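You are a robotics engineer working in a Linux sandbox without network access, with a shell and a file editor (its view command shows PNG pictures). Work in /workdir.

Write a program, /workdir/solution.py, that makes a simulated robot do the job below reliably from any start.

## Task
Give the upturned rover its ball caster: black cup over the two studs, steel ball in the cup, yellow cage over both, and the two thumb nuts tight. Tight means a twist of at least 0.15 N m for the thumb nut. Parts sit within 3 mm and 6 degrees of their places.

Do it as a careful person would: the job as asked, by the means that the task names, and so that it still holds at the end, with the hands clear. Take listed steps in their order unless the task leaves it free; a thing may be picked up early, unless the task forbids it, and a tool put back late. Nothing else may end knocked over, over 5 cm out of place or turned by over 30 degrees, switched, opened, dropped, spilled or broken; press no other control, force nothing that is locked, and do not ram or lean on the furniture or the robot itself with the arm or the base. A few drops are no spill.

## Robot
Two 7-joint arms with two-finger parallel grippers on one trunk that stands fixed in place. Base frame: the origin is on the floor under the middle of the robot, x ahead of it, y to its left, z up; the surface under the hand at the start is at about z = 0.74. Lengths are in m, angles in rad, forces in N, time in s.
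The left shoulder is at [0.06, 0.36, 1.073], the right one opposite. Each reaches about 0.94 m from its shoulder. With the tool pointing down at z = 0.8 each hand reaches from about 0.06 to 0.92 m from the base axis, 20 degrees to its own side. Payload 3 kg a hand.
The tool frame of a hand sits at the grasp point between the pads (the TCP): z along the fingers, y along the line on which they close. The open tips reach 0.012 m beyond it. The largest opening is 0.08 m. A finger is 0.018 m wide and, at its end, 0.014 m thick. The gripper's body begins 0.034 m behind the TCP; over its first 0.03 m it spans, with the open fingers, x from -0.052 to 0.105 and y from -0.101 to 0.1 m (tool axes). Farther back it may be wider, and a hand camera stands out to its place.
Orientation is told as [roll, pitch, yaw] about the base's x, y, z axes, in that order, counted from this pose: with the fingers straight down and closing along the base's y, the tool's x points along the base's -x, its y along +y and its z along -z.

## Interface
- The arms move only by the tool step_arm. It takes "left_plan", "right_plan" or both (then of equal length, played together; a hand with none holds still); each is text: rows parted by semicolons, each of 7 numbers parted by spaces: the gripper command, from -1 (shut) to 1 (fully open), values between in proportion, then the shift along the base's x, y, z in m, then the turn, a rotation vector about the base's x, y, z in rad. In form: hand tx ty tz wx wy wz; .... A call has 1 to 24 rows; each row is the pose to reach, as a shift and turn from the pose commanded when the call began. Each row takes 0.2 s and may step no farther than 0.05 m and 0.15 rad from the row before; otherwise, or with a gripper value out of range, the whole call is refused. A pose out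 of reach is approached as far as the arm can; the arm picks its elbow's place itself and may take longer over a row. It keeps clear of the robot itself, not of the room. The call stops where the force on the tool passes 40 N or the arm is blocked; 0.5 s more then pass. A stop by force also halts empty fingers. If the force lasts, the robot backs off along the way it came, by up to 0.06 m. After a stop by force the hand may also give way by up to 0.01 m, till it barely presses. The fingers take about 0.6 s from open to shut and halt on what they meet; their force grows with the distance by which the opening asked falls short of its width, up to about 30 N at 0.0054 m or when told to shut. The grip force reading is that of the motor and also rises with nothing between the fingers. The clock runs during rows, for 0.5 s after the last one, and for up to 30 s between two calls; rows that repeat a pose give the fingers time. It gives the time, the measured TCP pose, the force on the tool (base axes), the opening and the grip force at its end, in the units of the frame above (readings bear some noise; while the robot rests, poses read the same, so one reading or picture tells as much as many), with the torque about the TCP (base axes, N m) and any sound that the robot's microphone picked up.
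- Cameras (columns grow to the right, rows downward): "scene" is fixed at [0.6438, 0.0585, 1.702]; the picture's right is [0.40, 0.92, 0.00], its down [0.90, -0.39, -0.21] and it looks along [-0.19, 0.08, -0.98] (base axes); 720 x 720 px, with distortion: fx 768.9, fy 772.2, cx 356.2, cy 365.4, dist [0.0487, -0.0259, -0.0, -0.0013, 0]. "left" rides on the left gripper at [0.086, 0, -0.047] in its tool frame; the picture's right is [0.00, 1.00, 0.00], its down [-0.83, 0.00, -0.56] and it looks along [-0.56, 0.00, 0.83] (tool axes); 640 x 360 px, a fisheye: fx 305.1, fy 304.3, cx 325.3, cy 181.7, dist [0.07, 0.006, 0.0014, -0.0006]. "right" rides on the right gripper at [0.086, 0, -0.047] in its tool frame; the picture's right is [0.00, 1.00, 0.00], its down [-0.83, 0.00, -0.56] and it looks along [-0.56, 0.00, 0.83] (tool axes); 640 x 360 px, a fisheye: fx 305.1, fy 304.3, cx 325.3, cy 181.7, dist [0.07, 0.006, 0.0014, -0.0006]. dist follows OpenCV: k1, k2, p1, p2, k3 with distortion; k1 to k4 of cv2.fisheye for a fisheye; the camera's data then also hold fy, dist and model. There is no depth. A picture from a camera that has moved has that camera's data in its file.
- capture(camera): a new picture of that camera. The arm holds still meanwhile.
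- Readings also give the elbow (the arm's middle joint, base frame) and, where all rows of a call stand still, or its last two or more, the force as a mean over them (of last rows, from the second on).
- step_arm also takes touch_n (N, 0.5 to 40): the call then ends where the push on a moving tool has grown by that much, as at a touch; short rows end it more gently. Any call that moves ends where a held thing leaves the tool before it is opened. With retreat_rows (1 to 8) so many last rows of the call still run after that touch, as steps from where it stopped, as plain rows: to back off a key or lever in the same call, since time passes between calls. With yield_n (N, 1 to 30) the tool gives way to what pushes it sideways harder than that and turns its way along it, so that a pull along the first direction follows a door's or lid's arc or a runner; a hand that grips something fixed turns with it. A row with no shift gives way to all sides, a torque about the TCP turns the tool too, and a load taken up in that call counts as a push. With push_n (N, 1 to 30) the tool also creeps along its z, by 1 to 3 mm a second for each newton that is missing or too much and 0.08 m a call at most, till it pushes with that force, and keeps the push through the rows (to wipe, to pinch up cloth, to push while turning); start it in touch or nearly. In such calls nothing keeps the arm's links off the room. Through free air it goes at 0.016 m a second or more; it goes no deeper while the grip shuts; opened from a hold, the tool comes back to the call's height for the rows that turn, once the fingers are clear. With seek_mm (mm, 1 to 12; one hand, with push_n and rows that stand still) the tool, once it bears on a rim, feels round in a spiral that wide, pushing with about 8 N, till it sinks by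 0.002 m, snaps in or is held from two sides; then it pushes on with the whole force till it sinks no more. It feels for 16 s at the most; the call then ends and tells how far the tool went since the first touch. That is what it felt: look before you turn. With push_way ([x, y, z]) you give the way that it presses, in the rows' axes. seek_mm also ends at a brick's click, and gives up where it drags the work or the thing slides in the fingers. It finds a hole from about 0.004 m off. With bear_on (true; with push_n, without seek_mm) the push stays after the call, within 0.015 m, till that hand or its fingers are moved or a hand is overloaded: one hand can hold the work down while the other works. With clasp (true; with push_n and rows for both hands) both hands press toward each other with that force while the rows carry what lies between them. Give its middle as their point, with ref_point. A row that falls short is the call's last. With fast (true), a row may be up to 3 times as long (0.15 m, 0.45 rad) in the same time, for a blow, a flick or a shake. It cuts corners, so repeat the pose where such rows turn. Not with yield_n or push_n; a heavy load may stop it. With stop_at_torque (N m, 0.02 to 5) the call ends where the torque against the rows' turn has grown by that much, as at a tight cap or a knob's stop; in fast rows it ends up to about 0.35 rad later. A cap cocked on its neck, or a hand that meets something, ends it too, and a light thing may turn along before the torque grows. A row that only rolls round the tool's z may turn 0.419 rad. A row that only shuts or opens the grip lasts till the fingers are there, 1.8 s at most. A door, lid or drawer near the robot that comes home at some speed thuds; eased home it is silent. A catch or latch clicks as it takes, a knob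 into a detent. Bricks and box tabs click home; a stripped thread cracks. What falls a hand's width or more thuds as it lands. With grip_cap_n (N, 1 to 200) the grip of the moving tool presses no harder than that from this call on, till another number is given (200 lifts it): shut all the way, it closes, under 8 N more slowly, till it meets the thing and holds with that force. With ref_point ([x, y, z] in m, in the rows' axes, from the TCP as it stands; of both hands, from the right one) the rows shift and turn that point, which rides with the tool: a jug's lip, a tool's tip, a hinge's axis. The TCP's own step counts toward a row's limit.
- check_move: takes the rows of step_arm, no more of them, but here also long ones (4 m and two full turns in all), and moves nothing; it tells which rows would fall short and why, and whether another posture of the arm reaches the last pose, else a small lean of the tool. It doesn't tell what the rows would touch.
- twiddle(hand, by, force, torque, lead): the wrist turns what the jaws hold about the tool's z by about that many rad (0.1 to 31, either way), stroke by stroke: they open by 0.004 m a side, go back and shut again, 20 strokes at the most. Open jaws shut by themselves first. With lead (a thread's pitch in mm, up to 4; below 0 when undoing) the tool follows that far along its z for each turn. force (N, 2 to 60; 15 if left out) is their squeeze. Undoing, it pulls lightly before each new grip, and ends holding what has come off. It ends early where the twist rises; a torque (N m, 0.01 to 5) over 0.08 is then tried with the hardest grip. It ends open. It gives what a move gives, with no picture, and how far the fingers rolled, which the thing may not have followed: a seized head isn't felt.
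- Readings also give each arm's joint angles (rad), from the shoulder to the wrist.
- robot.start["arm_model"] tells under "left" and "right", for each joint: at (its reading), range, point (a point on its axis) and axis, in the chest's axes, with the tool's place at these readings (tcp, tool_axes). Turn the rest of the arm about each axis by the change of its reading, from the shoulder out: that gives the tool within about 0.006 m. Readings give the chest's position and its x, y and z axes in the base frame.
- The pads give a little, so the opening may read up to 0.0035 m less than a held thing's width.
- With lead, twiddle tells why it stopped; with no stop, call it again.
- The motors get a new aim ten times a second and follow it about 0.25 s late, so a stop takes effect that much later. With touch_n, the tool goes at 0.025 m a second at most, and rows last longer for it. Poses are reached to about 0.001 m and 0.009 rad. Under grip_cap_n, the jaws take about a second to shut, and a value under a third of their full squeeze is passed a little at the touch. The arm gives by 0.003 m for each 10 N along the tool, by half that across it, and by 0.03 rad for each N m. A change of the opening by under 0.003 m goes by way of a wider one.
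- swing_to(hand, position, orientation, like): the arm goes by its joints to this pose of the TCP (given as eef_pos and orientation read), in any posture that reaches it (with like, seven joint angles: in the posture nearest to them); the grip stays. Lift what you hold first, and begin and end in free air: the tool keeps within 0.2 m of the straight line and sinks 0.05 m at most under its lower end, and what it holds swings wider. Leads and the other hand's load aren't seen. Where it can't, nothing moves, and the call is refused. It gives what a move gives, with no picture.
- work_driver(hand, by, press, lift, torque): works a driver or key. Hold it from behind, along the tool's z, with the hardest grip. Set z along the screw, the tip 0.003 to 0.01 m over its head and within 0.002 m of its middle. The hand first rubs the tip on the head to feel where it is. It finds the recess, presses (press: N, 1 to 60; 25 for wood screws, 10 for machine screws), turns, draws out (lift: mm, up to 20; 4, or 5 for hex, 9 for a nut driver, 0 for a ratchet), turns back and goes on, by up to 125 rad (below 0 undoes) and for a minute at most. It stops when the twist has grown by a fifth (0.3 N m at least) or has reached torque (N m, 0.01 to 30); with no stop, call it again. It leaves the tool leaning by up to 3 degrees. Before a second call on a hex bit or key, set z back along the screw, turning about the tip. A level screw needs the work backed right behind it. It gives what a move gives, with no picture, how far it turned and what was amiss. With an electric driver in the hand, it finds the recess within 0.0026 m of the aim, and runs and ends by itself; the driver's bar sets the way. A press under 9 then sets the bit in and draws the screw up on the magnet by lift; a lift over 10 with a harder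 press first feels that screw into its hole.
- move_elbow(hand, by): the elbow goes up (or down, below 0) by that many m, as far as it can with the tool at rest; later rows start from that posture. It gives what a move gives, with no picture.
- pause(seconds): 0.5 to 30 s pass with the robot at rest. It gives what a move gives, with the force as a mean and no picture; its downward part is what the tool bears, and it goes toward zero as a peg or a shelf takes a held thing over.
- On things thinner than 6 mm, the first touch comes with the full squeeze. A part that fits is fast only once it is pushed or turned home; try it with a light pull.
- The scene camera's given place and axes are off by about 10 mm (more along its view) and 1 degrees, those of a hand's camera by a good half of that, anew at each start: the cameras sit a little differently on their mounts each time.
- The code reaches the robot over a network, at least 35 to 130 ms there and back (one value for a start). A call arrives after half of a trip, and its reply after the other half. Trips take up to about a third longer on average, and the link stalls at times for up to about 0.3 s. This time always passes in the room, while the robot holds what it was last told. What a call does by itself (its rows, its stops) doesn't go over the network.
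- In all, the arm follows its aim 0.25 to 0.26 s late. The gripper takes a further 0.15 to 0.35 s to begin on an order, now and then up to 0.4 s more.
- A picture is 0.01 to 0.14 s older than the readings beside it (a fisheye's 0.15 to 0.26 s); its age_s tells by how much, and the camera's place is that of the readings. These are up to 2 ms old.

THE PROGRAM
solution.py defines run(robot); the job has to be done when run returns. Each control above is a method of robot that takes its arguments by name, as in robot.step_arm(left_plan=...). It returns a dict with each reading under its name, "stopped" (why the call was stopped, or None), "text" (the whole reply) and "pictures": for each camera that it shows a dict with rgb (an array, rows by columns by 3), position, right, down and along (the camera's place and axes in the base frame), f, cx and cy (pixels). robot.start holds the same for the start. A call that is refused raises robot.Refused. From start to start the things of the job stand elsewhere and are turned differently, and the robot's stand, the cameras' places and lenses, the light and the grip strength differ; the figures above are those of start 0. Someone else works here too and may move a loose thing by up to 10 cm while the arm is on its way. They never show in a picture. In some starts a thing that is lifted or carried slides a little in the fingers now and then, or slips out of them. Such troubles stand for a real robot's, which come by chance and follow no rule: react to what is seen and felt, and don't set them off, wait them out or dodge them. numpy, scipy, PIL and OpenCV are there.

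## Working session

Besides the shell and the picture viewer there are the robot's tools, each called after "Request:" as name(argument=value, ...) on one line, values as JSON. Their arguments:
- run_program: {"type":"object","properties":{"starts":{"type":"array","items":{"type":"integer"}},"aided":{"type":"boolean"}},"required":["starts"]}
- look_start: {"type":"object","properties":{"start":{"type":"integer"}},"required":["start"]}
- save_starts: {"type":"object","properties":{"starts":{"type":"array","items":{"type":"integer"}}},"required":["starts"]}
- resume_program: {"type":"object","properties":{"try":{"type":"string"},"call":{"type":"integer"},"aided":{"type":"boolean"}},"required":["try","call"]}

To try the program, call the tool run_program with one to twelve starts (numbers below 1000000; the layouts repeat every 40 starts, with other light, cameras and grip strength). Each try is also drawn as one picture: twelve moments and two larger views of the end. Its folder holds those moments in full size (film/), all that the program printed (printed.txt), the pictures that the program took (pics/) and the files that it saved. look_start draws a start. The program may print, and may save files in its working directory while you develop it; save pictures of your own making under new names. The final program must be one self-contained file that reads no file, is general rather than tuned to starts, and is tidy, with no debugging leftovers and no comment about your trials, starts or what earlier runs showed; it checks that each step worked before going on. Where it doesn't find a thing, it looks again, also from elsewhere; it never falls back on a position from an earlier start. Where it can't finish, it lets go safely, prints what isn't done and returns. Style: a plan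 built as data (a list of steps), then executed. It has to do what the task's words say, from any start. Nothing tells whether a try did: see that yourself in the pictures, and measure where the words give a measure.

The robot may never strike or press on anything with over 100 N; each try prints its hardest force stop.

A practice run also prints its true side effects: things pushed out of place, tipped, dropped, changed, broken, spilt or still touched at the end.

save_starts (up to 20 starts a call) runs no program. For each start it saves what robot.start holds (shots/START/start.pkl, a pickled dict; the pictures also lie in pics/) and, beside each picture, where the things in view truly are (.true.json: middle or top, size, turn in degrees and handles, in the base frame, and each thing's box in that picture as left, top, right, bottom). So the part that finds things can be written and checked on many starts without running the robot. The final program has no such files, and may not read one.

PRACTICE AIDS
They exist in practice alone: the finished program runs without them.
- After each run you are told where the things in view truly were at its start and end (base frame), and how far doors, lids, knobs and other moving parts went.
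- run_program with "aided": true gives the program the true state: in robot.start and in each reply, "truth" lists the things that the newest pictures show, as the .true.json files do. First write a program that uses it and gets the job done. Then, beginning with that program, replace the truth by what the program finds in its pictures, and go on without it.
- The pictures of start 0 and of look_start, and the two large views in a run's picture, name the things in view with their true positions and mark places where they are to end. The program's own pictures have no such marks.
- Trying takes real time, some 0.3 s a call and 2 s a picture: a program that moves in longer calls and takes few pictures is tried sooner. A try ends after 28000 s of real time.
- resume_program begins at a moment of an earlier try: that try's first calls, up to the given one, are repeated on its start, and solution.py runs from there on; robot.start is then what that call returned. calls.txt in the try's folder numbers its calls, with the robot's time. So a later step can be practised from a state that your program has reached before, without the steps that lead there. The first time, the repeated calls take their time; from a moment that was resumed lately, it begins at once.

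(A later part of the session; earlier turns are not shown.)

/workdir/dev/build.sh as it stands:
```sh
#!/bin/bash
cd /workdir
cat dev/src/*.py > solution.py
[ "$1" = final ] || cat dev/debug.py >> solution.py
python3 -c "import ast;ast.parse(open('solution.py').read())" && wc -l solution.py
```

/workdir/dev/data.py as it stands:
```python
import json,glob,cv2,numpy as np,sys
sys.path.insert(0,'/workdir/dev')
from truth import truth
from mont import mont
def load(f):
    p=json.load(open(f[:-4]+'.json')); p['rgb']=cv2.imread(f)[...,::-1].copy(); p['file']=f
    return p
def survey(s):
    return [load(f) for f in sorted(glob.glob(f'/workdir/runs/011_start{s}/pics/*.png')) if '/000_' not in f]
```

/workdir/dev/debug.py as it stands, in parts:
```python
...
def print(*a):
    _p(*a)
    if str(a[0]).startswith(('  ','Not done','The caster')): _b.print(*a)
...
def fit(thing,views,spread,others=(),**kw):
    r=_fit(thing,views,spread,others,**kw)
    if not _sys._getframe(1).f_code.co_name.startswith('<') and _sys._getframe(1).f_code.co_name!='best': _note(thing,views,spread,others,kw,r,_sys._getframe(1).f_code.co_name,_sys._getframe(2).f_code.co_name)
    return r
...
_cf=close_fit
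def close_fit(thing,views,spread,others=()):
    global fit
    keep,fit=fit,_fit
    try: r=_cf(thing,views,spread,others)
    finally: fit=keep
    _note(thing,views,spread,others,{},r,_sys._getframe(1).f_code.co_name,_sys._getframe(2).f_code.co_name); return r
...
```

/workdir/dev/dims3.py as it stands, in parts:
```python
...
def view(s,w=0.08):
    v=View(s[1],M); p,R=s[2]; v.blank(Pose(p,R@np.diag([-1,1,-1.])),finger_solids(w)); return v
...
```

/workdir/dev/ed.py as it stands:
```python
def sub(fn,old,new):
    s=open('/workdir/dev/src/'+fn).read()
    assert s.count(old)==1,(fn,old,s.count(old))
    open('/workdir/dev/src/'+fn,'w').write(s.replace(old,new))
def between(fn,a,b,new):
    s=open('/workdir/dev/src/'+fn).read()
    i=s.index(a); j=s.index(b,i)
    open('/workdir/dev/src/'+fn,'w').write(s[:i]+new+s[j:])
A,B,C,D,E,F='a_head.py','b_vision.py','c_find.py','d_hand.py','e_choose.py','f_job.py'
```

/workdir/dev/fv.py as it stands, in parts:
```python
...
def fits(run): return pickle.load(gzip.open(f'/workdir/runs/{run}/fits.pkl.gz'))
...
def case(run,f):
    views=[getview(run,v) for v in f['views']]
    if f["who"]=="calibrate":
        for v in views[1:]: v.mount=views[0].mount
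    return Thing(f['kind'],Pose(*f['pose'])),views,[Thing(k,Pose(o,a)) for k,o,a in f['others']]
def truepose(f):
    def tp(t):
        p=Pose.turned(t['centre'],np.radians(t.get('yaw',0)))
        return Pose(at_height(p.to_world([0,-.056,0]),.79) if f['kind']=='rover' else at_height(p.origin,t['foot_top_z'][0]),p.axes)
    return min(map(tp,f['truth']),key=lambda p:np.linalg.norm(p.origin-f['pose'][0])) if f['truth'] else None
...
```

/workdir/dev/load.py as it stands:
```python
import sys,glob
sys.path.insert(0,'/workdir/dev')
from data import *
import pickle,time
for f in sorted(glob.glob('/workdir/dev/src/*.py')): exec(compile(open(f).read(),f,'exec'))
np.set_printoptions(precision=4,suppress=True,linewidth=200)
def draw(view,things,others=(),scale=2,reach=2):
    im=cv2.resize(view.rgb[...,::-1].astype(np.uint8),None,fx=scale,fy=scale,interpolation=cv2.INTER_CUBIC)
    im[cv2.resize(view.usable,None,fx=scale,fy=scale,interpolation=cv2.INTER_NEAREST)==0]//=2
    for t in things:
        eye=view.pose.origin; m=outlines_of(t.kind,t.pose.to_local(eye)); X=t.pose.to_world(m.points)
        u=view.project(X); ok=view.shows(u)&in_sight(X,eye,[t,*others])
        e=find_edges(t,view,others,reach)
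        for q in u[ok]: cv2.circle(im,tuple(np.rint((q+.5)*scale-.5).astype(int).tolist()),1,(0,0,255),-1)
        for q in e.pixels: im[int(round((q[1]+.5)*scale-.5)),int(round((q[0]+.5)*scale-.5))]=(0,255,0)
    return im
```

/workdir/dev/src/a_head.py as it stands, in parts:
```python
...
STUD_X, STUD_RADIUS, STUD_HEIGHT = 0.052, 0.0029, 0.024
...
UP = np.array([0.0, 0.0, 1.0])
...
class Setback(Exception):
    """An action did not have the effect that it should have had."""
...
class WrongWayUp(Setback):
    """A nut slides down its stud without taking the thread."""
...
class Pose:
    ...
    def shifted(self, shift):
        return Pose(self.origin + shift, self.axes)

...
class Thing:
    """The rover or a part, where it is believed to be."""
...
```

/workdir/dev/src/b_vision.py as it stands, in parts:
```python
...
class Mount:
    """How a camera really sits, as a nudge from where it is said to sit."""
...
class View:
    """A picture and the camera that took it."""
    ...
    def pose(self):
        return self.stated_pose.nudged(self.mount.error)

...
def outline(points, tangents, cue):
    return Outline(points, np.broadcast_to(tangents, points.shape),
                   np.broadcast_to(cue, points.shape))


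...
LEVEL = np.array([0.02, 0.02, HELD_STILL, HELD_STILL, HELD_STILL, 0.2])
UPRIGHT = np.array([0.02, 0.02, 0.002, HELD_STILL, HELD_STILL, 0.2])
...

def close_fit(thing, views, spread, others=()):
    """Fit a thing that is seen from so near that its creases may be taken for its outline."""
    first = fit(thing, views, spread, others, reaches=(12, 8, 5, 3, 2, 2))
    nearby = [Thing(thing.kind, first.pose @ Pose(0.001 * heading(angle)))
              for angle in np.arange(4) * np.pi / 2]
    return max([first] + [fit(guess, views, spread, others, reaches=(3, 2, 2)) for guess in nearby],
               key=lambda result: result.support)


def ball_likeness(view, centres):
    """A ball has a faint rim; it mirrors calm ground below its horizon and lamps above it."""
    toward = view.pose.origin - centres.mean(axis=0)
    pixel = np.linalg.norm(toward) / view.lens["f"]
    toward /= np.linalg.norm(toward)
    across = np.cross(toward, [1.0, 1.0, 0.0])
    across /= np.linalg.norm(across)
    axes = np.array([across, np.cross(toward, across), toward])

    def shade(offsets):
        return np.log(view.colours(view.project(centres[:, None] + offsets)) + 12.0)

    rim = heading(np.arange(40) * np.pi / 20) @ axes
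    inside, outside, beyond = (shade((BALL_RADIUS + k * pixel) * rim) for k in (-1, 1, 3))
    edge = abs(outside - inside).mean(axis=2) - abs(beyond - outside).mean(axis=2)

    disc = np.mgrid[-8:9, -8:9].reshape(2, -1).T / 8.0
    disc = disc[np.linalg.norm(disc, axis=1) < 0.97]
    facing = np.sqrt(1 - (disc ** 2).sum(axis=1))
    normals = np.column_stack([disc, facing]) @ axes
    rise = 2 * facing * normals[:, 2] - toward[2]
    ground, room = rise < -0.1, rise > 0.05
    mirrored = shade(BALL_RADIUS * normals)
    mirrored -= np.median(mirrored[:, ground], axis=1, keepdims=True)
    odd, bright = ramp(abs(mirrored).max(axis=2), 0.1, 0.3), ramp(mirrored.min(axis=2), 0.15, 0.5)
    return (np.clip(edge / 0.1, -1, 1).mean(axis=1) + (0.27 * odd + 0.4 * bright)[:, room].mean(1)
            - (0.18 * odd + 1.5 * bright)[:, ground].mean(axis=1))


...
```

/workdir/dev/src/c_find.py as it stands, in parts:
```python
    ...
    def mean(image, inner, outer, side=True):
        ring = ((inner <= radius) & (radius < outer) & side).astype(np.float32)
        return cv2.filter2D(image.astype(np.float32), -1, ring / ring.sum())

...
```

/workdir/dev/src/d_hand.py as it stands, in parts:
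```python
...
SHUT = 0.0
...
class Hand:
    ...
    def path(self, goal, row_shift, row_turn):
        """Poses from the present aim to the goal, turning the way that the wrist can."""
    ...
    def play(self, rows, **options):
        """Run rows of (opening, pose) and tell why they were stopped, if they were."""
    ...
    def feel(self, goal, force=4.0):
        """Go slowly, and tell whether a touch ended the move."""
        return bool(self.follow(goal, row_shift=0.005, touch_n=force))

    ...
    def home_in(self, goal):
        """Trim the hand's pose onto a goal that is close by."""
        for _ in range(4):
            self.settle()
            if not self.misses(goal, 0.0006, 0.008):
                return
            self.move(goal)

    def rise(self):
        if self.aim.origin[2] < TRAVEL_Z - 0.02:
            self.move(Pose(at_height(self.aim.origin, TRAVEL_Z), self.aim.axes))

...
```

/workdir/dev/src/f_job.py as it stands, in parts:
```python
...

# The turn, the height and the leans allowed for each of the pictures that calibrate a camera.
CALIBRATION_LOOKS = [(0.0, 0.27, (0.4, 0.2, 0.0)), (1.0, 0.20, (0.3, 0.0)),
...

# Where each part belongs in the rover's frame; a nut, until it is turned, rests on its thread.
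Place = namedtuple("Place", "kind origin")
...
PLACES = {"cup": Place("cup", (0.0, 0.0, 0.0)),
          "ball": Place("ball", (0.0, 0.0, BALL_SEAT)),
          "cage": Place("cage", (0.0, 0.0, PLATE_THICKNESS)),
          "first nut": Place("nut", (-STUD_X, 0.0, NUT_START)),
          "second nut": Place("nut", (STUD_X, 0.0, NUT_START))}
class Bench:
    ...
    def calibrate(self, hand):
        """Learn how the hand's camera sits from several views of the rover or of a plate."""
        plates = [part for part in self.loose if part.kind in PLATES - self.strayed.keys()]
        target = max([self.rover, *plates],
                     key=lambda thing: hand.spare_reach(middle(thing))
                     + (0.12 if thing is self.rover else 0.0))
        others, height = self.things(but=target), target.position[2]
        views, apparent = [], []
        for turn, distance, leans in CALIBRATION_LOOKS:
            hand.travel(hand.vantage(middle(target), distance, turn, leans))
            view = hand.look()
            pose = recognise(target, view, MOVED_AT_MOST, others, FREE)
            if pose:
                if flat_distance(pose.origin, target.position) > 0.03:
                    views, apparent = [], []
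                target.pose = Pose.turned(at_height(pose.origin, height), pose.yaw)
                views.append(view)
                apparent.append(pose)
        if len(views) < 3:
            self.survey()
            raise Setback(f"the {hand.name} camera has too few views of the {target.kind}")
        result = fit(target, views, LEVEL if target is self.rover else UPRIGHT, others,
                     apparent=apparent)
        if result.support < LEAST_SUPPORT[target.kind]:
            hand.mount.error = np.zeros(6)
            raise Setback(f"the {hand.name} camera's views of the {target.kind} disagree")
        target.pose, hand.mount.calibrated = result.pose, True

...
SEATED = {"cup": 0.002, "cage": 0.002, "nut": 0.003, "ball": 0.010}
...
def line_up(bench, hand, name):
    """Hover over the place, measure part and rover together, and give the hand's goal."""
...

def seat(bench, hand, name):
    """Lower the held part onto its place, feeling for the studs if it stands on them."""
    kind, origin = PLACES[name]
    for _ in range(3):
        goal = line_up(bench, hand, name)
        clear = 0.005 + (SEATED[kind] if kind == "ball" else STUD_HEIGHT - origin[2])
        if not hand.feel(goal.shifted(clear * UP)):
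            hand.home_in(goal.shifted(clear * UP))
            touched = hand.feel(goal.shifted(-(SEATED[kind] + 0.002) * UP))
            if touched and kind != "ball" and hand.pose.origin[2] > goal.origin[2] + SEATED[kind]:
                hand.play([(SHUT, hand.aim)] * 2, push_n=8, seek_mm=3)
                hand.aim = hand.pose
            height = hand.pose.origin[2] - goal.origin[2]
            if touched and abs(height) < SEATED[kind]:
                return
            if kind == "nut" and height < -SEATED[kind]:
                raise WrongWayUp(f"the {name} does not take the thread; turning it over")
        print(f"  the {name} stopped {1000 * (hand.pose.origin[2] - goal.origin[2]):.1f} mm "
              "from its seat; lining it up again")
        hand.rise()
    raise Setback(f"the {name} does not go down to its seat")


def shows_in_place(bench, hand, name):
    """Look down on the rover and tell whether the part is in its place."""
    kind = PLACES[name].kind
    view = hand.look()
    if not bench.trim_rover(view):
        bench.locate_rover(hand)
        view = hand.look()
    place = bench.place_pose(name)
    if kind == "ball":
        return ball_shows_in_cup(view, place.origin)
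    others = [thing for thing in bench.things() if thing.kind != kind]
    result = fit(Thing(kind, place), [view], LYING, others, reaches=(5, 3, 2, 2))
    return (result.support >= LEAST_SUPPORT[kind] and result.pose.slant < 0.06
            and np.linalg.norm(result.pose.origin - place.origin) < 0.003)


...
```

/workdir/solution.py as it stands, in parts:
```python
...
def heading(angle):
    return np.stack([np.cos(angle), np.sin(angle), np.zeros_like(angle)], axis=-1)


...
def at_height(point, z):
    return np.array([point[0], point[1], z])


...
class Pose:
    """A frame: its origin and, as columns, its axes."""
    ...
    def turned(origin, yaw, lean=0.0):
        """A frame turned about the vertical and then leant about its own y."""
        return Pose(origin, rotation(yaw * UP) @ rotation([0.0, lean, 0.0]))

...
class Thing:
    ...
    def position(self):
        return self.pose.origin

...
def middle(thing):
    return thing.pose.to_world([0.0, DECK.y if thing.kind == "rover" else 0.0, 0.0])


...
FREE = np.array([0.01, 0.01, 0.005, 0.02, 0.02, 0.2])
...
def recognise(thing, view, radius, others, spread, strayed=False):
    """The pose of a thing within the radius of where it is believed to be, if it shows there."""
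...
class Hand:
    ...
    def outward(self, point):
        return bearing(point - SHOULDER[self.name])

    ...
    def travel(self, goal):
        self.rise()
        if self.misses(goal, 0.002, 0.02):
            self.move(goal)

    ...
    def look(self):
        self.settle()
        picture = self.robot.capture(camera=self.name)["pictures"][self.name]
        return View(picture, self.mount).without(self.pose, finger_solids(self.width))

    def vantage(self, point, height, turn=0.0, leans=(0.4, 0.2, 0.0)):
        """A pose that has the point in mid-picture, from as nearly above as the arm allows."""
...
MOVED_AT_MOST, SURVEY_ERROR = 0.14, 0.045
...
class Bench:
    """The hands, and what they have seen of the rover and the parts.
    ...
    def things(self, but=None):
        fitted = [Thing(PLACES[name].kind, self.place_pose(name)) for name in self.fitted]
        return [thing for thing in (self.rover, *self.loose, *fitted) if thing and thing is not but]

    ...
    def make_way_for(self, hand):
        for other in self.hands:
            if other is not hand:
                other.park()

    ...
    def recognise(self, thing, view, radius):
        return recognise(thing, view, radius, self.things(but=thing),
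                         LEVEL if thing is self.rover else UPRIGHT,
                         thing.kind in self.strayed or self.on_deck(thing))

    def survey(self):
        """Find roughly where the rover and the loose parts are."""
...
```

View /workdir/dev/m1.png

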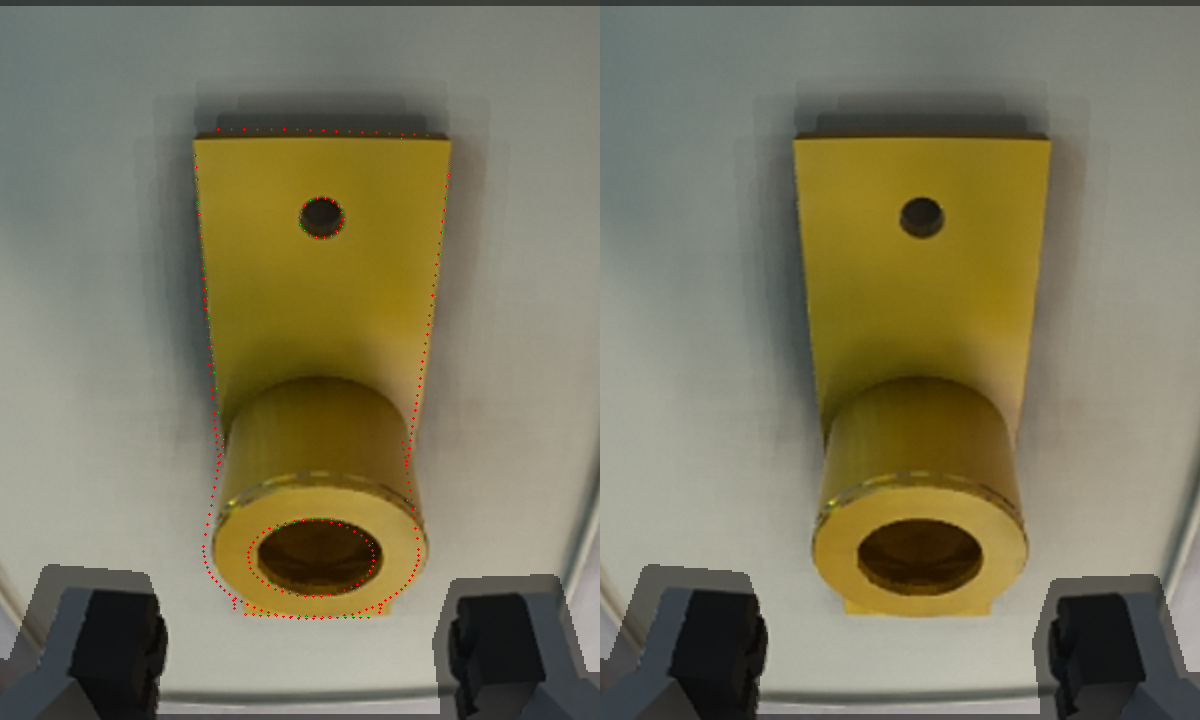

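```bash
cd /workdir && for r in runs/02[023]_*; do grep -B1 "seek_mm" $r/calls_log.txt | python3 -c "
import sys,re
L=[l for l in sys.stdin if l.startswith('#')]
for a,b in zip(L[::2],L[1::2]):
    z=lambda l:float(re.search(r'p=\[[^,]*,[^,]*, ([^\]]*)\]',l).group(1))
    t=lambda l:float(re.search(r't=([\d.]+)',l).group(1))
    print('$r'[5:],re.search(r'w=([\d.]+)',b).group(1),z(a),z(b),round(t(b)-t(a),1),re.search(r'touch: (\[[^\]]*\])',b).group(1) if 'touch: ' in b else '')
"; done; cd dev; cat > t21.py <<'E'
from fv import *
from multiprocessing import Pool
def one(run):
    out=[]
    for f in fits(run):
        if f['who']=='pick' and f['truth']:
            t,views,others=case(run,f); T=truepose(f)
            if np.linalg.norm(T.origin-t.position)>0.008: continue
            r=close_fit(t,views[1:],f['spread'],others)
            out.append((f['kind'],run,f['sup'],r.support,*(1000*(f['out'][0]-T.origin)),*(1000*(r.pose.origin-T.origin))))
    return out
if __name__=='__main__':
    runs=[os.path.basename(r) for r in sorted(glob.glob('/workdir/runs/02[023]_*'))]
    R=sum(Pool(4).map(one,runs),[])
    for k in ('cup','cage','nut'):
        A=np.array([r[2:] for r in R if r[0]==k])
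        print(k,len(A),'sup joint',np.percentile(A[:,0],[0,10,50]),'last',np.percentile(A[:,1],[0,10,50]))
        print('  joint mean',A[:,2:5].mean(0),'sd',A[:,2:5].std(0),'max',abs(A[:,2:5]).max(0)); print('  last  mean',A[:,5:].mean(0),'sd',A[:,5:].std(0),'max',abs(A[:,5:]).max(0))
E
sed -i '1a import os' t21.py; nproc; OMP_NUM_THREADS=1 python3 t21.py
```

```text
020_start13 0.0245 0.8279 0.8227 2.5 [-0.0009, 0.0005, -0.005]
020_start16 0.0389 0.8366 0.8187 7.2 [-0.0006, 0.0007, -0.0179]
020_start17 0.0296 0.8307 0.8104 18.6 [-0.002, 0.0008, -0.0004]
020_start17 0.0245 0.8278 0.8225 7.3 [-0.0041, 0.002, -0.0002]
020_start17 0.0251 0.8269 0.8211 11.9 [-0.0085, 0.0027, -0.0007]
020_start18 0.0245 0.8278 0.8221 3.7 [-0.0029, 0.0003, -0.006]
020_start19 0.0376 0.8371 0.819 3.9 [-0.0009, -0.0008, -0.018]
020_start19 0.0243 0.8283 0.8229 6.9 [0.0003, -0.0003, -0.0003]
020_start19 0.0244 0.8314 0.8255 2.3 [-0.0007, 0.0005, -0.005]
020_start9 0.0251 0.8264 0.8215 5.2 [-0.0009, -0.0007, -0.0049]
020_start9 0.0253 0.8268 0.8214 8.9 [-0.0002, -0.0017, -0.0054]
022_start10 0.0388 0.8373 0.8194 4.2 [-0.0003, -0.0006, -0.0179]
022_start20 0.0373 0.8363 0.8185 9.9 [0.0003, -0.0005, 0.0]
022_start20 0.0249 0.828 0.822 4.3 [-0.0011, 0.0026, -0.0061]
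022_start20 0.0247 0.8272 0.8212 4.3 [-0.0011, 0.0023, -0.006]
022_start21 0.0388 0.8378 0.8198 18.4 [-0.0024, 0.0009, -0.0003]
022_start21 0.0245 0.8267 0.8202 6.7 [-0.0046, 0.0027, -0.0001]
022_start21 0.0246 0.8282 0.8222 6.2 [-0.0032, -0.0021, -0.0011]
022_start23 0.0296 0.8353 0.8114 4.7 [-0.0013, -0.0009, -0.024]
022_start23 0.0386 0.8365 0.8195 8.0 [-0.0022, 0.0012, 0.0]
022_start23 0.0252 0.8264 0.8206 5.2 [-0.0019, -0.0033, -0.0001]
022_start24 0.0384 0.8347 0.8189 18.2 [-0.0044, 0.0016, -0.0001]
022_start24 0.0241 0.8258 0.8212 5.8 [-0.0001, 0.0, 0.0]
022_start27 0.0243 0.8273 0.8223 5.9 [-0.0023, 0.0009, -0.0002]
022_start28 0.0374 0.8367 0.8188 14.1 [-0.0024, 0.0093, -0.0003]
022_start31 0.0375 0.8367 0.8191 4.1 [-0.0005, -0.0006, -0.0177]
023_start15 0.0383 0.8371 0.8188 4.3 [-0.0005, -0.0008, -0.0179]
023_start2 0.0383 0.8363 0.8182 4.4 [-0.0001, 0.0012, -0.0179]
023_start2 0.0241 0.8272 0.8213 8.2 [-0.0008, 0.0083, 0.0]
023_start22 0.0387 0.8372 0.8189 18.2 [-0.0078, -0.002, -0.0002]
023_start32 0.0389 0.8372 0.8193 5.8 [-0.0031, -0.0009, 0.0002]
023_start32 0.025 0.8265 0.8213 9.0 [0.0024, 0.0, -0.0007]
023_start33 0.0295 0.8339 0.8338 17.4 [-0.0025, 0.0005, -0.0001]
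023_start33 0.0294 0.8337 0.8097 4.7 [0.0009, -0.0012, -0.0239]
023_start33 0.0386 0.8367 0.8187 5.1 [0.0009, 0.0016, -0.0178]
023_start38 0.0385 0.8353 0.8175 12.2 [-0.0098, -0.0017, -0.0003]
023_start38 0.0242 0.8278 0.8224 14.8 [0.0018, -0.0092, -0.001]
2
cup 37 sup joint [0.7184 0.7831 0.884 ] last [0.3357 0.8014 0.8917]
  joint mean [-0.1097  0.1272  0.0373] sd [0.6516 0.8116 0.4897] max [1.6003 1.8566 1.2731]
  last  mean [-0.1184  0.1967  0.1384] sd [0.7215 0.8464 0.8612] max [1.7146 2.1402 4.4908]
cage 42 sup joint [0.2899 0.3282 0.8576] last [0.5701 0.8178 0.8729]
  joint mean [ 0.0736  0.212  -0.1252] sd [0.5995 0.6894 0.3328] max [1.389  1.5159 0.945 ]
  last  mean [-0.2081  0.0987 -0.1951] sd [0.7903 0.7111 0.3294] max [1.5528 1.6196 1.003 ]
nut 63 sup joint [0.2632 0.6342 0.7895] last [0.25   0.7105 0.8026]
  joint mean [-0.0144 -0.0479  0.2825] sd [0.9386 0.7512 1.3942] max [2.7045 1.4934 5.1156]
  last  mean [-0.2993 -0.1349  0.5339] sd [1.3635 1.2388 1.1447] max [4.3459 5.2438 4.4957]
```

```bash
cd /workdir/dev && cat > exp_cal.py <<'E'

import pickle
LOOKS=[(0.0,0.27,(0.4,0.2,0.0),0,0),(1.0,0.20,(0.3,0.0),0,0),(-0.1,0.15,(0.0,),0,0),(-1.1,0.20,(0.3,0.0),0,0),
       (0.0,0.24,(0.3,0.0),0,0.11),(0.0,0.24,(0.3,0.0),0,-0.11),(0.0,0.2,(0.3,0.0),0.06,0),(0.0,0.2,(0.2,0.0),-0.04,0),
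       (1.0,0.20,(0.3,0.0),0,0.09),(-1.1,0.20,(0.3,0.0),0,-0.09),(1.0,0.20,(0.3,0.0),0,-0.09),(-1.1,0.20,(0.3,0.0),0,0.09)]
def run(robot):
    bench=Bench(robot); bench.survey(); out=[]
    for hand,kind in ((bench.hands[1],'rover'),(bench.hands[0],'cage')):
        bench.make_way_for(hand)
        target=bench.rover if kind=='rover' else [p for p in bench.loose if p.kind=='cage'][0]
        others=bench.things(but=target); height=target.position[2]; recs=[]
        for turn,dist,leans,fw,side in LOOKS:
            yaw=hand.outward(middle(target))+turn
            pt=middle(target)+fw*heading(yaw)+side*heading(yaw+np.pi/2)
            hand.travel(hand.vantage(pt,dist,turn,leans)); view=hand.look()
            pose=recognise(target,view,MOVED_AT_MOST,others,FREE)
            if pose: target.pose=Pose.turned(at_height(pose.origin,height),pose.yaw)
            recs.append((dict(view.lens),np.packbits(view.usable),pose and (pose.origin,pose.axes)))
        out.append((kind,(target.pose.origin,target.pose.axes),[(o.kind,o.pose.origin,o.pose.axes) for o in others],recs))
    pickle.dump(out,open('cal.pkl','wb'))
E
./build.sh final; cat exp_cal.py >> ../solution.py
```

```text
1908 solution.py
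```

Request:
run_program(starts=[11,16,38,9,20,27], aided=true)

```text
start 11: the program ran to its end; ended at 112 s after 76 calls; force stops 0; side effects: none; picture: runs/024_start11/film.png
truly, at the start (base frame, m): upturned rover middle [0.65, -0.131, 0.787], turned -52.0 degrees; caster cup middle [0.688, 0.2, 0.757], turned -90.0 degrees; steel ball middle [0.766, 0.265, 0.753], turned -70.0 degrees; caster cage middle [0.622, 0.162, 0.763], turned 85.0 degrees; thumb nut middle [0.522, 0.12, 0.746], turned -148.0 degrees; thumb nut middle [0.775, 0.166, 0.746], turned 7.0 degrees; caster parts board middle [0.64, 0.16, 0.745], turned -90.0 degrees; model wheel middle [0.844, -0.2, 0.755], turned -58.0 degrees; thirty-six-tooth gear middle [0.83, -0.039, 0.747], turned -78.0 degrees; wheels tray middle [0.87, -0.2, 0.76], turned -90.0 degrees; model wheel middle [0.896, -0.14, 0.755], turned -52.0 degrees; nine-hole beam middle [0.81, -0.36, 0.745], turned -28.0 degrees; model wheel middle [0.896, -0.26, 0.755], turned -62.0 degrees; twenty-four-tooth gear middle [0.83, 0.02, 0.747], turned -50.0 degrees; memory stick middle [0.784, 0.334, 0.744], turned -70.0 degrees; gears tray middle [0.86, 0.02, 0.76], turned -90.0 degrees
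truly, at the end (base frame, m): upturned rover middle [0.65, -0.131, 0.787], turned -52.0 degrees; caster cup middle [0.688, 0.2, 0.757], turned -90.0 degrees; steel ball middle [0.766, 0.265, 0.753], turned -70.0 degrees; caster cage middle [0.622, 0.162, 0.763], turned 85.0 degrees; thumb nut middle [0.522, 0.12, 0.746], turned -148.0 degrees; thumb nut middle [0.775, 0.166, 0.746], turned 7.0 degrees; caster parts board middle [0.64, 0.16, 0.745], turned -90.0 degrees; fifteen-hole beam middle [0.828, 0.234, 0.749], turned -88.0 degrees; forty-tooth gear middle [0.83, 0.079, 0.747], turned -126.0 degrees; eleven-hole beam middle [0.856, 0.24, 0.749], turned -91.0 degrees; beams tray middle [0.87, 0.24, 0.76], turned -90.0 degrees; twenty-four-tooth gear middle [0.83, 0.02, 0.747], turned -50.0 degrees; memory stick middle [0.784, 0.334, 0.744], turned -70.0 degrees; thirteen-hole beam middle [0.884, 0.249, 0.749], turned -91.0 degrees; twenty-tooth gear middle [0.89, 0.079, 0.747], turned -111.0 degrees; gears tray middle [0.86, 0.02, 0.76], turned -90.0 degrees
truly, parts that move: tower power button slides from 0 (shut) to 2 (open) mm: -0 at the start, -0 to -0 on the way, -0 at the end; main mouse second button slides from 0 (shut) to 1 (open) mm: -0 at the start, -0 to -0 on the way, -0 at the end

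start 16: the program ran to its end; ended at 116 s after 76 calls; force stops 0; side effects: none; picture: runs/024_start16/film.png
truly, at the start (base frame, m): upturned rover middle [0.632, -0.167, 0.787], turned 100.0 degrees; caster cup middle [0.755, 0.224, 0.752], turned 87.0 degrees; steel ball middle [0.505, 0.207, 0.753], turned -43.0 degrees; caster cage middle [0.651, 0.233, 0.763], turned 4.0 degrees; thumb nut middle [0.588, -0.013, 0.746], turned 121.0 degrees; thumb nut middle [0.652, -0.006, 0.746], turned -101.0 degrees; caster parts board middle [0.64, 0.21, 0.745], turned -90.0 degrees; eject button middle [0.791, 0.521, 1.014], slid to -0.0 (shut 0.0, open 0.002)
truly, at the end (base frame, m): upturned rover middle [0.632, -0.167, 0.787], turned 100.0 degrees; caster cup middle [0.755, 0.224, 0.752], turned 87.0 degrees; steel ball middle [0.505, 0.207, 0.753], turned -43.0 degrees; caster cage middle [0.651, 0.233, 0.763], turned 4.0 degrees; thumb nut middle [0.588, -0.013, 0.746], turned 121.0 degrees; thumb nut middle [0.652, -0.006, 0.746], turned -101.0 degrees; fifteen-hole beam middle [0.828, 0.284, 0.749], turned -88.0 degrees; eleven-hole beam middle [0.856, 0.29, 0.749], turned -91.0 degrees; caster parts board middle [0.64, 0.21, 0.745], turned -90.0 degrees; beams tray middle [0.87, 0.29, 0.76], turned -90.0 degrees; forty-tooth gear middle [0.83, 0.129, 0.747], turned -126.0 degrees; thirteen-hole beam middle [0.884, 0.299, 0.749], turned -91.0 degrees; memory stick middle [0.784, 0.384, 0.744], turned -70.0 degrees; seven-hole beam middle [0.912, 0.292, 0.749], turned -93.0 degrees; twenty-tooth gear middle [0.89, 0.129, 0.747], turned -111.0 degrees; twenty-four-tooth gear middle [0.83, 0.07, 0.747], turned -50.0 degrees
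truly, parts that move: eject button slides from 0 (shut) to 2 (open) mm: -0 at the start, -0 to -0 on the way, -0 at the end; generator crank turns from 0 (shut) to 360 (open) degrees: -0 at the start, -0 to -0 on the way, -0 at the end; generator pinion turns from 0 (shut) to 360 (open) degrees: 0 at the start, 0 to 0 on the way, 0 at the end; tower power button slides from 0 (shut) to 2 (open) mm: -0 at the start, -0 to -0 on the way, -0 at the end; main mouse second button slides from 0 (shut) to 1 (open) mm: -0 at the start, -0 to -0 on the way, -0 at the end; main mouse wheel turns from 0 (shut) to 360 (open) degrees: -0 at the start, -0 to -0 on the way, -0 at the end

start 38: the program ran to its end; ended at 117 s after 76 calls; force stops 0; side effects: none; picture: runs/024_start38/film.png
truly, at the start (base frame, m): upturned rover middle [0.703, -0.03, 0.787], turned -3.0 degrees; caster cup middle [0.767, 0.351, 0.757], turned -88.0 degrees; steel ball middle [0.585, 0.157, 0.753], turned -65.0 degrees; caster cage middle [0.678, 0.347, 0.763], turned -88.0 degrees; thumb nut middle [0.786, 0.104, 0.746], turned -103.0 degrees; thumb nut middle [0.638, 0.128, 0.746], turned -67.0 degrees; caster parts board middle [0.721, 0.309, 0.745], turned -88.0 degrees; nine-hole beam middle [0.86, -0.21, 0.745], turned -28.0 degrees; memory stick middle [0.834, 0.484, 0.744], turned -70.0 degrees; fifteen-hole beam middle [0.878, 0.384, 0.749], turned -88.0 degrees
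truly, at the end (base frame, m): upturned rover middle [0.703, -0.03, 0.787], turned -3.0 degrees; caster cup middle [0.767, 0.351, 0.757], turned -88.0 degrees; steel ball middle [0.585, 0.157, 0.753], turned -65.0 degrees; caster cage middle [0.678, 0.347, 0.763], turned -88.0 degrees; thumb nut middle [0.786, 0.104, 0.746], turned -103.0 degrees; thumb nut middle [0.638, 0.128, 0.746], turned -67.0 degrees; caster parts board middle [0.721, 0.309, 0.745], turned -88.0 degrees; fifteen-hole beam middle [0.878, 0.384, 0.749], turned -88.0 degrees; memory stick middle [0.834, 0.484, 0.744], turned -70.0 degrees; eleven-hole beam middle [0.906, 0.39, 0.749], turned -91.0 degrees; beams tray middle [0.92, 0.39, 0.76], turned -90.0 degrees; thirteen-hole beam middle [0.934, 0.399, 0.749], turned -91.0 degrees; forty-tooth gear middle [0.88, 0.229, 0.747], turned -126.0 degrees; seven-hole beam middle [0.962, 0.392, 0.749], turned -93.0 degrees; twenty-tooth gear middle [0.94, 0.229, 0.747], turned -111.0 degrees; twenty-four-tooth gear middle [0.88, 0.17, 0.747], turned -50.0 degrees
truly, parts that move: generator crank turns from 0 (shut) to 360 (open) degrees: -0 at the start, -0 to -0 on the way, -0 at the end; main mouse second button slides from 0 (shut) to 1 (open) mm: -0 at the start, -0 to -0 on the way, -0 at the end; main mouse wheel turns from 0 (shut) to 360 (open) degrees: -0 at the start, -0 to -0 on the way, -0 at the end; main mouse main button slides from 0 (shut) to 1 (open) mm: -0 at the start, -0 to -0 on the way, -0 at the end

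start 9: the program ran to its end; ended at 116 s after 77 calls; force stops 0; side effects: none; picture: runs/024_start9/film.png
truly, at the start (base frame, m): upturned rover middle [0.745, -0.165, 0.787], turned 45.0 degrees; caster cup middle [0.774, 0.16, 0.757], turned 99.0 degrees; steel ball middle [0.695, 0.004, 0.753], turned -171.0 degrees; caster cage middle [0.698, 0.2, 0.763], turned -90.0 degrees; thumb nut middle [0.874, 0.146, 0.746], turned -75.0 degrees; thumb nut middle [0.614, 0.097, 0.746], turned 71.0 degrees; caster parts board middle [0.74, 0.16, 0.745], turned -90.0 degrees; eject button middle [0.891, 0.471, 1.014], slid to -0.0 (shut 0.0, open 0.002); memory stick middle [0.884, 0.334, 0.744], turned -70.0 degrees; fifteen-hole beam middle [0.928, 0.234, 0.749], turned -88.0 degrees
truly, at the end (base frame, m): upturned rover middle [0.745, -0.165, 0.787], turned 45.0 degrees; caster cup middle [0.774, 0.16, 0.757], turned 99.0 degrees; steel ball middle [0.695, 0.004, 0.753], turned -171.0 degrees; caster cage middle [0.698, 0.2, 0.763], turned -90.0 degrees; thumb nut middle [0.874, 0.146, 0.746], turned -75.0 degrees; thumb nut middle [0.614, 0.097, 0.746], turned 71.0 degrees; caster parts board middle [0.74, 0.16, 0.745], turned -90.0 degrees; memory stick middle [0.884, 0.334, 0.744], turned -70.0 degrees; fifteen-hole beam middle [0.928, 0.234, 0.749], turned -88.0 degrees; eleven-hole beam middle [0.956, 0.239, 0.749], turned -91.0 degrees; beams tray middle [0.97, 0.24, 0.76], turned -90.0 degrees; thirteen-hole beam middle [0.984, 0.249, 0.749], turned -91.0 degrees; forty-tooth gear middle [0.93, 0.079, 0.747], turned -126.0 degrees; seven-hole beam middle [1.012, 0.242, 0.749], turned -93.0 degrees; twenty-tooth gear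 middle [0.99, 0.079, 0.747], turned -111.0 degrees; main mouse middle [0.766, 0.524, 0.761], turned -48.0 degrees
truly, parts that move: eject button slides from 0 (shut) to 2 (open) mm: -0 at the start, -0 to -0 on the way, -0 at the end; main mouse second button slides from 0 (shut) to 1 (open) mm: -0 at the start, -0 to -0 on the way, -0 at the end; main mouse wheel turns from 0 (shut) to 360 (open) degrees: -0 at the start, -0 to -0 on the way, -0 at the end; main mouse main button slides from 0 (shut) to 1 (open) mm: -0 at the start, -0 to -0 on the way, -0 at the end; tower power button slides from 0 (shut) to 2 (open) mm: -0 at the start, -0 to -0 on the way, -0 at the end

start 20: the program ran to its end; ended at 115 s after 77 calls; force stops 0; side effects: none; picture: runs/024_start20/film.png
truly, at the start (base frame, m): upturned rover middle [0.778, -0.176, 0.787], turned -80.0 degrees; caster cup middle [0.817, 0.163, 0.757], turned -84.0 degrees; steel ball middle [0.638, 0.135, 0.753], turned -71.0 degrees; caster cage middle [0.723, 0.178, 0.763], turned -84.0 degrees; thumb nut middle [0.638, -0.103, 0.746], turned 85.0 degrees; thumb nut middle [0.623, 0.209, 0.746], turned 164.0 degrees; caster parts board middle [0.774, 0.118, 0.745], turned -84.0 degrees
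truly, at the end (base frame, m): upturned rover middle [0.778, -0.176, 0.787], turned -80.0 degrees; caster cup middle [0.817, 0.163, 0.757], turned -84.0 degrees; steel ball middle [0.638, 0.135, 0.753], turned -71.0 degrees; caster cage middle [0.723, 0.178, 0.763], turned -84.0 degrees; thumb nut middle [0.638, -0.103, 0.746], turned 85.0 degrees; thumb nut middle [0.623, 0.209, 0.746], turned 164.0 degrees; fifteen-hole beam middle [0.928, 0.234, 0.749], turned -88.0 degrees; memory stick middle [0.884, 0.334, 0.744], turned -70.0 degrees; caster parts board middle [0.774, 0.118, 0.745], turned -84.0 degrees; eleven-hole beam middle [0.956, 0.239, 0.749], turned -91.0 degrees; beams tray middle [0.97, 0.24, 0.76], turned -90.0 degrees; thirteen-hole beam middle [0.984, 0.249, 0.749], turned -91.0 degrees; forty-tooth gear middle [0.93, 0.079, 0.747], turned -126.0 degrees; seven-hole beam middle [1.012, 0.242, 0.749], turned -93.0 degrees; twenty-tooth gear middle [0.99, 0.079, 0.747], turned -111.0 degrees; twenty-four-tooth gear middle [0.93, 0.02, 0.747], turned -50.0 degrees
truly, parts that move: generator crank turns from 0 (shut) to 360 (open) degrees: -0 at the start, -0 to -0 on the way, -0 at the end; main mouse second button slides from 0 (shut) to 1 (open) mm: -0 at the start, -0 to -0 on the way, -0 at the end; main mouse wheel turns from 0 (shut) to 360 (open) degrees: -0 at the start, -0 to -0 on the way, -0 at the end; main mouse main button slides from 0 (shut) to 1 (open) mm: -0 at the start, -0 to -0 on the way, -0 at the end; tower power button slides from 0 (shut) to 2 (open) mm: -0 at the start, -0 to -0 on the way, -0 at the end

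start 27: the program ran to its end; ended at 122 s after 77 calls; force stops 0; side effects: none; picture: runs/024_start27/film.png
truly, at the start (base frame, m): upturned rover middle [0.745, -0.125, 0.787], turned -162.0 degrees; caster cup middle [0.816, 0.236, 0.757], turned -85.0 degrees; steel ball middle [0.791, 0.109, 0.758], turned 105.0 degrees; caster cage middle [0.726, 0.228, 0.763], turned -85.0 degrees; thumb nut middle [0.628, 0.105, 0.746], turned 25.0 degrees; thumb nut middle [0.631, 0.019, 0.746], turned -108.0 degrees; caster parts board middle [0.772, 0.192, 0.745], turned -85.0 degrees
truly, at the end (base frame, m): upturned rover middle [0.745, -0.125, 0.787], turned -162.0 degrees; caster cup middle [0.816, 0.236, 0.757], turned -85.0 degrees; steel ball middle [0.791, 0.109, 0.758], turned 105.0 degrees; caster cage middle [0.726, 0.228, 0.763], turned -85.0 degrees; thumb nut middle [0.628, 0.105, 0.746], turned 25.0 degrees; thumb nut middle [0.631, 0.019, 0.746], turned -108.0 degrees; caster parts board middle [0.772, 0.192, 0.745], turned -85.0 degrees; fifteen-hole beam middle [0.928, 0.284, 0.749], turned -88.0 degrees; memory stick middle [0.884, 0.384, 0.744], turned -70.0 degrees; eleven-hole beam middle [0.956, 0.29, 0.749], turned -91.0 degrees; beams tray middle [0.97, 0.29, 0.76], turned -90.0 degrees; thirteen-hole beam middle [0.984, 0.299, 0.749], turned -91.0 degrees; forty-tooth gear middle [0.93, 0.129, 0.747], turned -126.0 degrees; seven-hole beam middle [1.012, 0.292, 0.749], turned -93.0 degrees; twenty-tooth gear middle [0.99, 0.129, 0.747], turned -111.0 degrees; twenty-four-tooth gear middle [0.93, 0.07, 0.747], turned -50.0 degrees
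truly, parts that move: tower power button slides from 0 (shut) to 2 (open) mm: -0 at the start, -0 to -0 on the way, -0 at the end; main mouse second button slides from 0 (shut) to 1 (open) mm: -0 at the start, -0 to -0 on the way, -0 at the end; main mouse wheel turns from 0 (shut) to 360 (open) degrees: -0 at the start, -0 to -0 on the way, -0 at the end; main mouse main button slides from 0 (shut) to 1 (open) mm: -0 at the start, -0 to -0 on the way, -0 at the end
```

```bash
cd /workdir/dev && cat > t22.py <<'E'
from load import *
import os
from multiprocessing import Pool
SETS={'all':list(range(12)),'now':[0,1,2,3],'+side':[0,1,2,3,4,5],'A':[4,5,1,2,3],'B':[0,8,2,9],'C':[0,10,2,11],'D':[0,4,5,2,8,9]}
def one(run):
    res=[]
    for kind,tp,others,recs in pickle.load(open(f'/workdir/runs/{run}/cal.pkl','rb')):
        others=[Thing(k,Pose(o,a)) for k,o,a in others]; out={}
        for name,idx in SETS.items():
            m=Mount(); views=[];app=[]
            for i in idx:
                lens,bits,p=recs[i]
                if not p: continue
                v=View(lens,m); v.usable=np.unpackbits(bits)[:v.usable.size].reshape(v.usable.shape); views.append(v); app.append(Pose(*p))
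            r=fit(Thing(kind,Pose(*tp)),views,LEVEL if kind=='rover' else UPRIGHT,others,apparent=app)
            out[name]=np.r_[m.error,r.pose.origin,r.pose.yaw,r.support,len(views)]
        res.append((run,kind,out))
    return res
if __name__=='__main__':
    R=sum(Pool(2).map(one,[os.path.basename(r) for r in sorted(glob.glob('/workdir/runs/024_*'))]),[])
    np.set_printoptions(precision=1)
    for run,kind,o in R: print(run,kind,1000*o['all'][:6],o['all'][-2:],'now-all',1000*(o['now']-o['all'])[:6])
    for kind in ('rover','cage'):
        for name in list(SETS)[1:]:
            D=np.array([(o[name]-o['all'])[:10] for _,k,o in R if k==kind])*1000
            print(kind,name,np.sqrt((D**2).mean(0)))
E
OMP_NUM_THREADS=1 python3 t22.py
```

```text
024_start11 rover [  1.   -3.    1.1   4.5  -3.6 -10. ] [ 0.5 12. ] now-all [-0.4 -0.3  0.5 -2.5  1.7 -6.2]
024_start11 cage [ -1.9  -3.7 -11.8 -11.   -6.8   1.4] [ 0.8 12. ] now-all [ 0.1  0.3  0.3  0.9 -1.   6.3]
024_start16 rover [  0.3  -2.7   2.1 -12.8  -0.7   3.2] [ 0.5 12. ] now-all [ -0.2   0.4   0.3   1.1   1.6 -10.2]
024_start16 cage [  0.9  -2.2 -10.8   4.1  -3.5  -3.5] [ 0.9 12. ] now-all [ 0.1 -0.3  0.5 -0.3 -0.6  7. ]
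024_start20 rover [-2.4 -7.8  2.2  1.6 -9.9  0.1] [ 0.8 12. ] now-all [-0.4 -0.4  0.3 -2.1  2.6 -4.5]
024_start20 cage [  4.9  -1.6 -19.4  10.   -7.7   0.5] [ 0.7 12. ] now-all [ 0.   0.3 -0.5  0.6 -0.8  0.7]
024_start27 rover [-1.5  1.4  6.8  6.2  7.6  1.5] [ 0.8 12. ] now-all [-0.6  0.1  0.4 -0.3  3.3  0. ]
024_start27 cage [-4.5 -4.3  5.3 -6.7 -1.1  1.1] [ 0.8 12. ] now-all [-0.2  0.1 -0.2 -0.1  1.4 -0.7]
024_start38 rover [-7.6 -3.5  9.7  2.1 -0.9 -6.5] [ 0.7 12. ] now-all [ -1.    0.4   0.3   0.3   5.3 -14.5]
024_start38 cage [-10.1   2.4   8.    5.5   0.7   2.2] [ 1. 12.] now-all [-0.2  0.8  0.   2.3  1.6 -8.6]
024_start9 rover [ 0.4 -0.9  4.3  2.8  5.6  7.1] [ 0.7 12. ] now-all [  0.2  -0.5   0.4  -2.    0.6 -12.8]
024_start9 cage [  0.5  -0.5 -10.9  -4.    9.1   0.6] [ 0.8 12. ] now-all [-0.4  0.2 -0.5  0.3  1.9 -2.5]
rover now [ 0.5  0.4  0.4  1.6  2.9  9.4  0.5  0.3  0.  10. ]
rover +side [0.2 0.4 0.2 1.2 0.7 2.1 0.2 0.1 0.  2.4]
rover A [0.2 0.4 0.2 1.4 0.7 2.3 0.2 0.2 0.  2.9]
rover B [0.2 0.5 0.1 1.5 1.5 3.  0.5 0.3 0.  3. ]
rover C [0.9 0.5 0.3 2.1 2.3 3.1 0.8 0.4 0.  3.5]
rover D [0.2 0.3 0.1 1.3 0.7 1.4 0.4 0.2 0.  2. ]
cage now [0.2 0.4 0.4 1.1 1.3 5.3 0.1 0.1 0.4 5.4]
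cage +side [0.1 0.5 0.2 1.9 0.8 0.8 0.  0.1 0.3 0.9]
cage A [0.1 0.5 0.3 2.  0.8 0.8 0.  0.1 0.4 0.9]
cage B [0.2 0.3 0.2 1.1 0.6 1.4 0.2 0.1 0.6 1.4]
cage C [0.3 1.3 0.7 2.1 0.9 3.2 0.4 0.4 1.1 3.2]
cage D [0.3 0.2 0.3 0.8 0.4 1.  0.1 0.2 0.4 1. ]
```

```bash
cd /workdir/dev && python3 - <<'E'
from ed import *
between(F,'''# The turn, the height and the leans''','''# Where each part belongs''','''# The left hand's poses for calibrating its camera; those of the right hand are mirrored.
Look = namedtuple("Look", "turn aside height leans")
CALIBRATION_LOOKS = [Look(0.0, 0.0, 0.27, (0.4, 0.2, 0.0)), Look(1.0, 0.09, 0.20, (0.3, 0.0)),
                     Look(0.0, -0.11, 0.24, (0.3, 0.0)), Look(-1.1, -0.09, 0.20, (0.3, 0.0)),
                     Look(-0.1, 0.0, 0.15, (0.0,))]

''')
sub(F,'''        for turn, distance, leans in CALIBRATION_LOOKS:
            hand.travel(hand.vantage(middle(target), distance, turn, leans))
''','''        for look in CALIBRATION_LOOKS:
            turn = hand.side * look.turn
            left = heading(hand.outward(middle(target)) + turn + np.pi / 2)
            point = middle(target) + hand.side * look.aside * left
            hand.travel(hand.vantage(point, look.height, turn, look.leans))
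''')
between(B,'''def close_fit''','''def ball_likeness''','''def close_fit(thing, views, spread, others=()):
    """Fit a thing that is seen from so near that its creases may be taken for its outline.

    Where the views cannot be reconciled, the last one decides.
    """
    first = fit(thing, views, spread, others, reaches=(12, 8, 5, 3, 2, 2))
    nearby = [Thing(thing.kind, first.pose @ Pose(0.001 * heading(angle)))
              for angle in np.arange(4) * np.pi / 2]
    fits = [first] + [fit(guess, views, spread, others, reaches=(3, 2, 2)) for guess in nearby]
    if len(views) > 1 and max(result.support for result in fits) < 0.6:
        fits.append(close_fit(thing, views[-1:], spread, others))
    return max(fits, key=lambda result: result.support)


''')
between(F,'''def seat(bench''','''def shows_in_place''','''def press_home(hand, goal):
    """Press the held part down; where it stands on the studs, feel round for them."""
    kind = hand.held.kind

    def stands_high():
        return hand.pose.origin[2] > goal.origin[2] + SEATED[kind]

    beyond = goal.shifted(-(SEATED[kind] + 0.002) * UP)
    touched = hand.feel(beyond)
    if touched and kind != "ball":
        if stands_high():
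            touched = hand.feel(beyond, force=8.0)
        if stands_high():
            hand.play([(SHUT, hand.aim)] * 2, push_n=8, seek_mm=3)
            hand.aim = hand.pose
    return touched


def seat(bench, hand, name):
    """Lower the held part onto its place."""
    kind, origin = PLACES[name]
    for _ in range(3):
        goal = line_up(bench, hand, name)
        clear = 0.005 + (SEATED[kind] if kind == "ball" else STUD_HEIGHT - origin[2])
        if not hand.feel(goal.shifted(clear * UP)):
            hand.home_in(goal.shifted(clear * UP))
            touched = press_home(hand, goal)
            height = hand.pose.origin[2] - goal.origin[2]
            if touched and abs(height) < SEATED[kind]:
                return
            if kind == "nut" and height < -SEATED[kind]:
                raise WrongWayUp(f"the {name} does not take the thread; turning it over")
        print(f"  the {name} stopped {1000 * (hand.pose.origin[2] - goal.origin[2]):.1f} mm "
              "from its seat; lining it up again")
        hand.rise()
    raise Setback(f"the {name} does not go down to its seat")


''')
E
./build.sh
cat > sk.sh <<'E'
#!/bin/bash
# seats: every touch call + seeks, compact
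for r in "$@"; do grep -B1 "'touch_n': 8\|seek_mm" /workdir/runs/$r/calls_log.txt | python3 -c "
import sys,re
out=[]
for l in sys.stdin:
    if not l.startswith('#'): out.append('|'); continue
    z=re.search(r'p=\[[^,]*,[^,]*, ([^\]]*)\]',l).group(1)
    out.append(('S' if 'seek' in l else 'P' if \"'touch_n': 8\" in l else 'w'+re.search(r'w=0.0(\d\d)',l).group(1)+' ')+z[1:]+(re.search(r'touch: (\[[^\]]*\])',l).group(1).replace('0.0','') if 'touch: ' in l else ''))
print('$r',*out)
"; done
E
chmod +x sk.sh
```

```text
2024 solution.py
```

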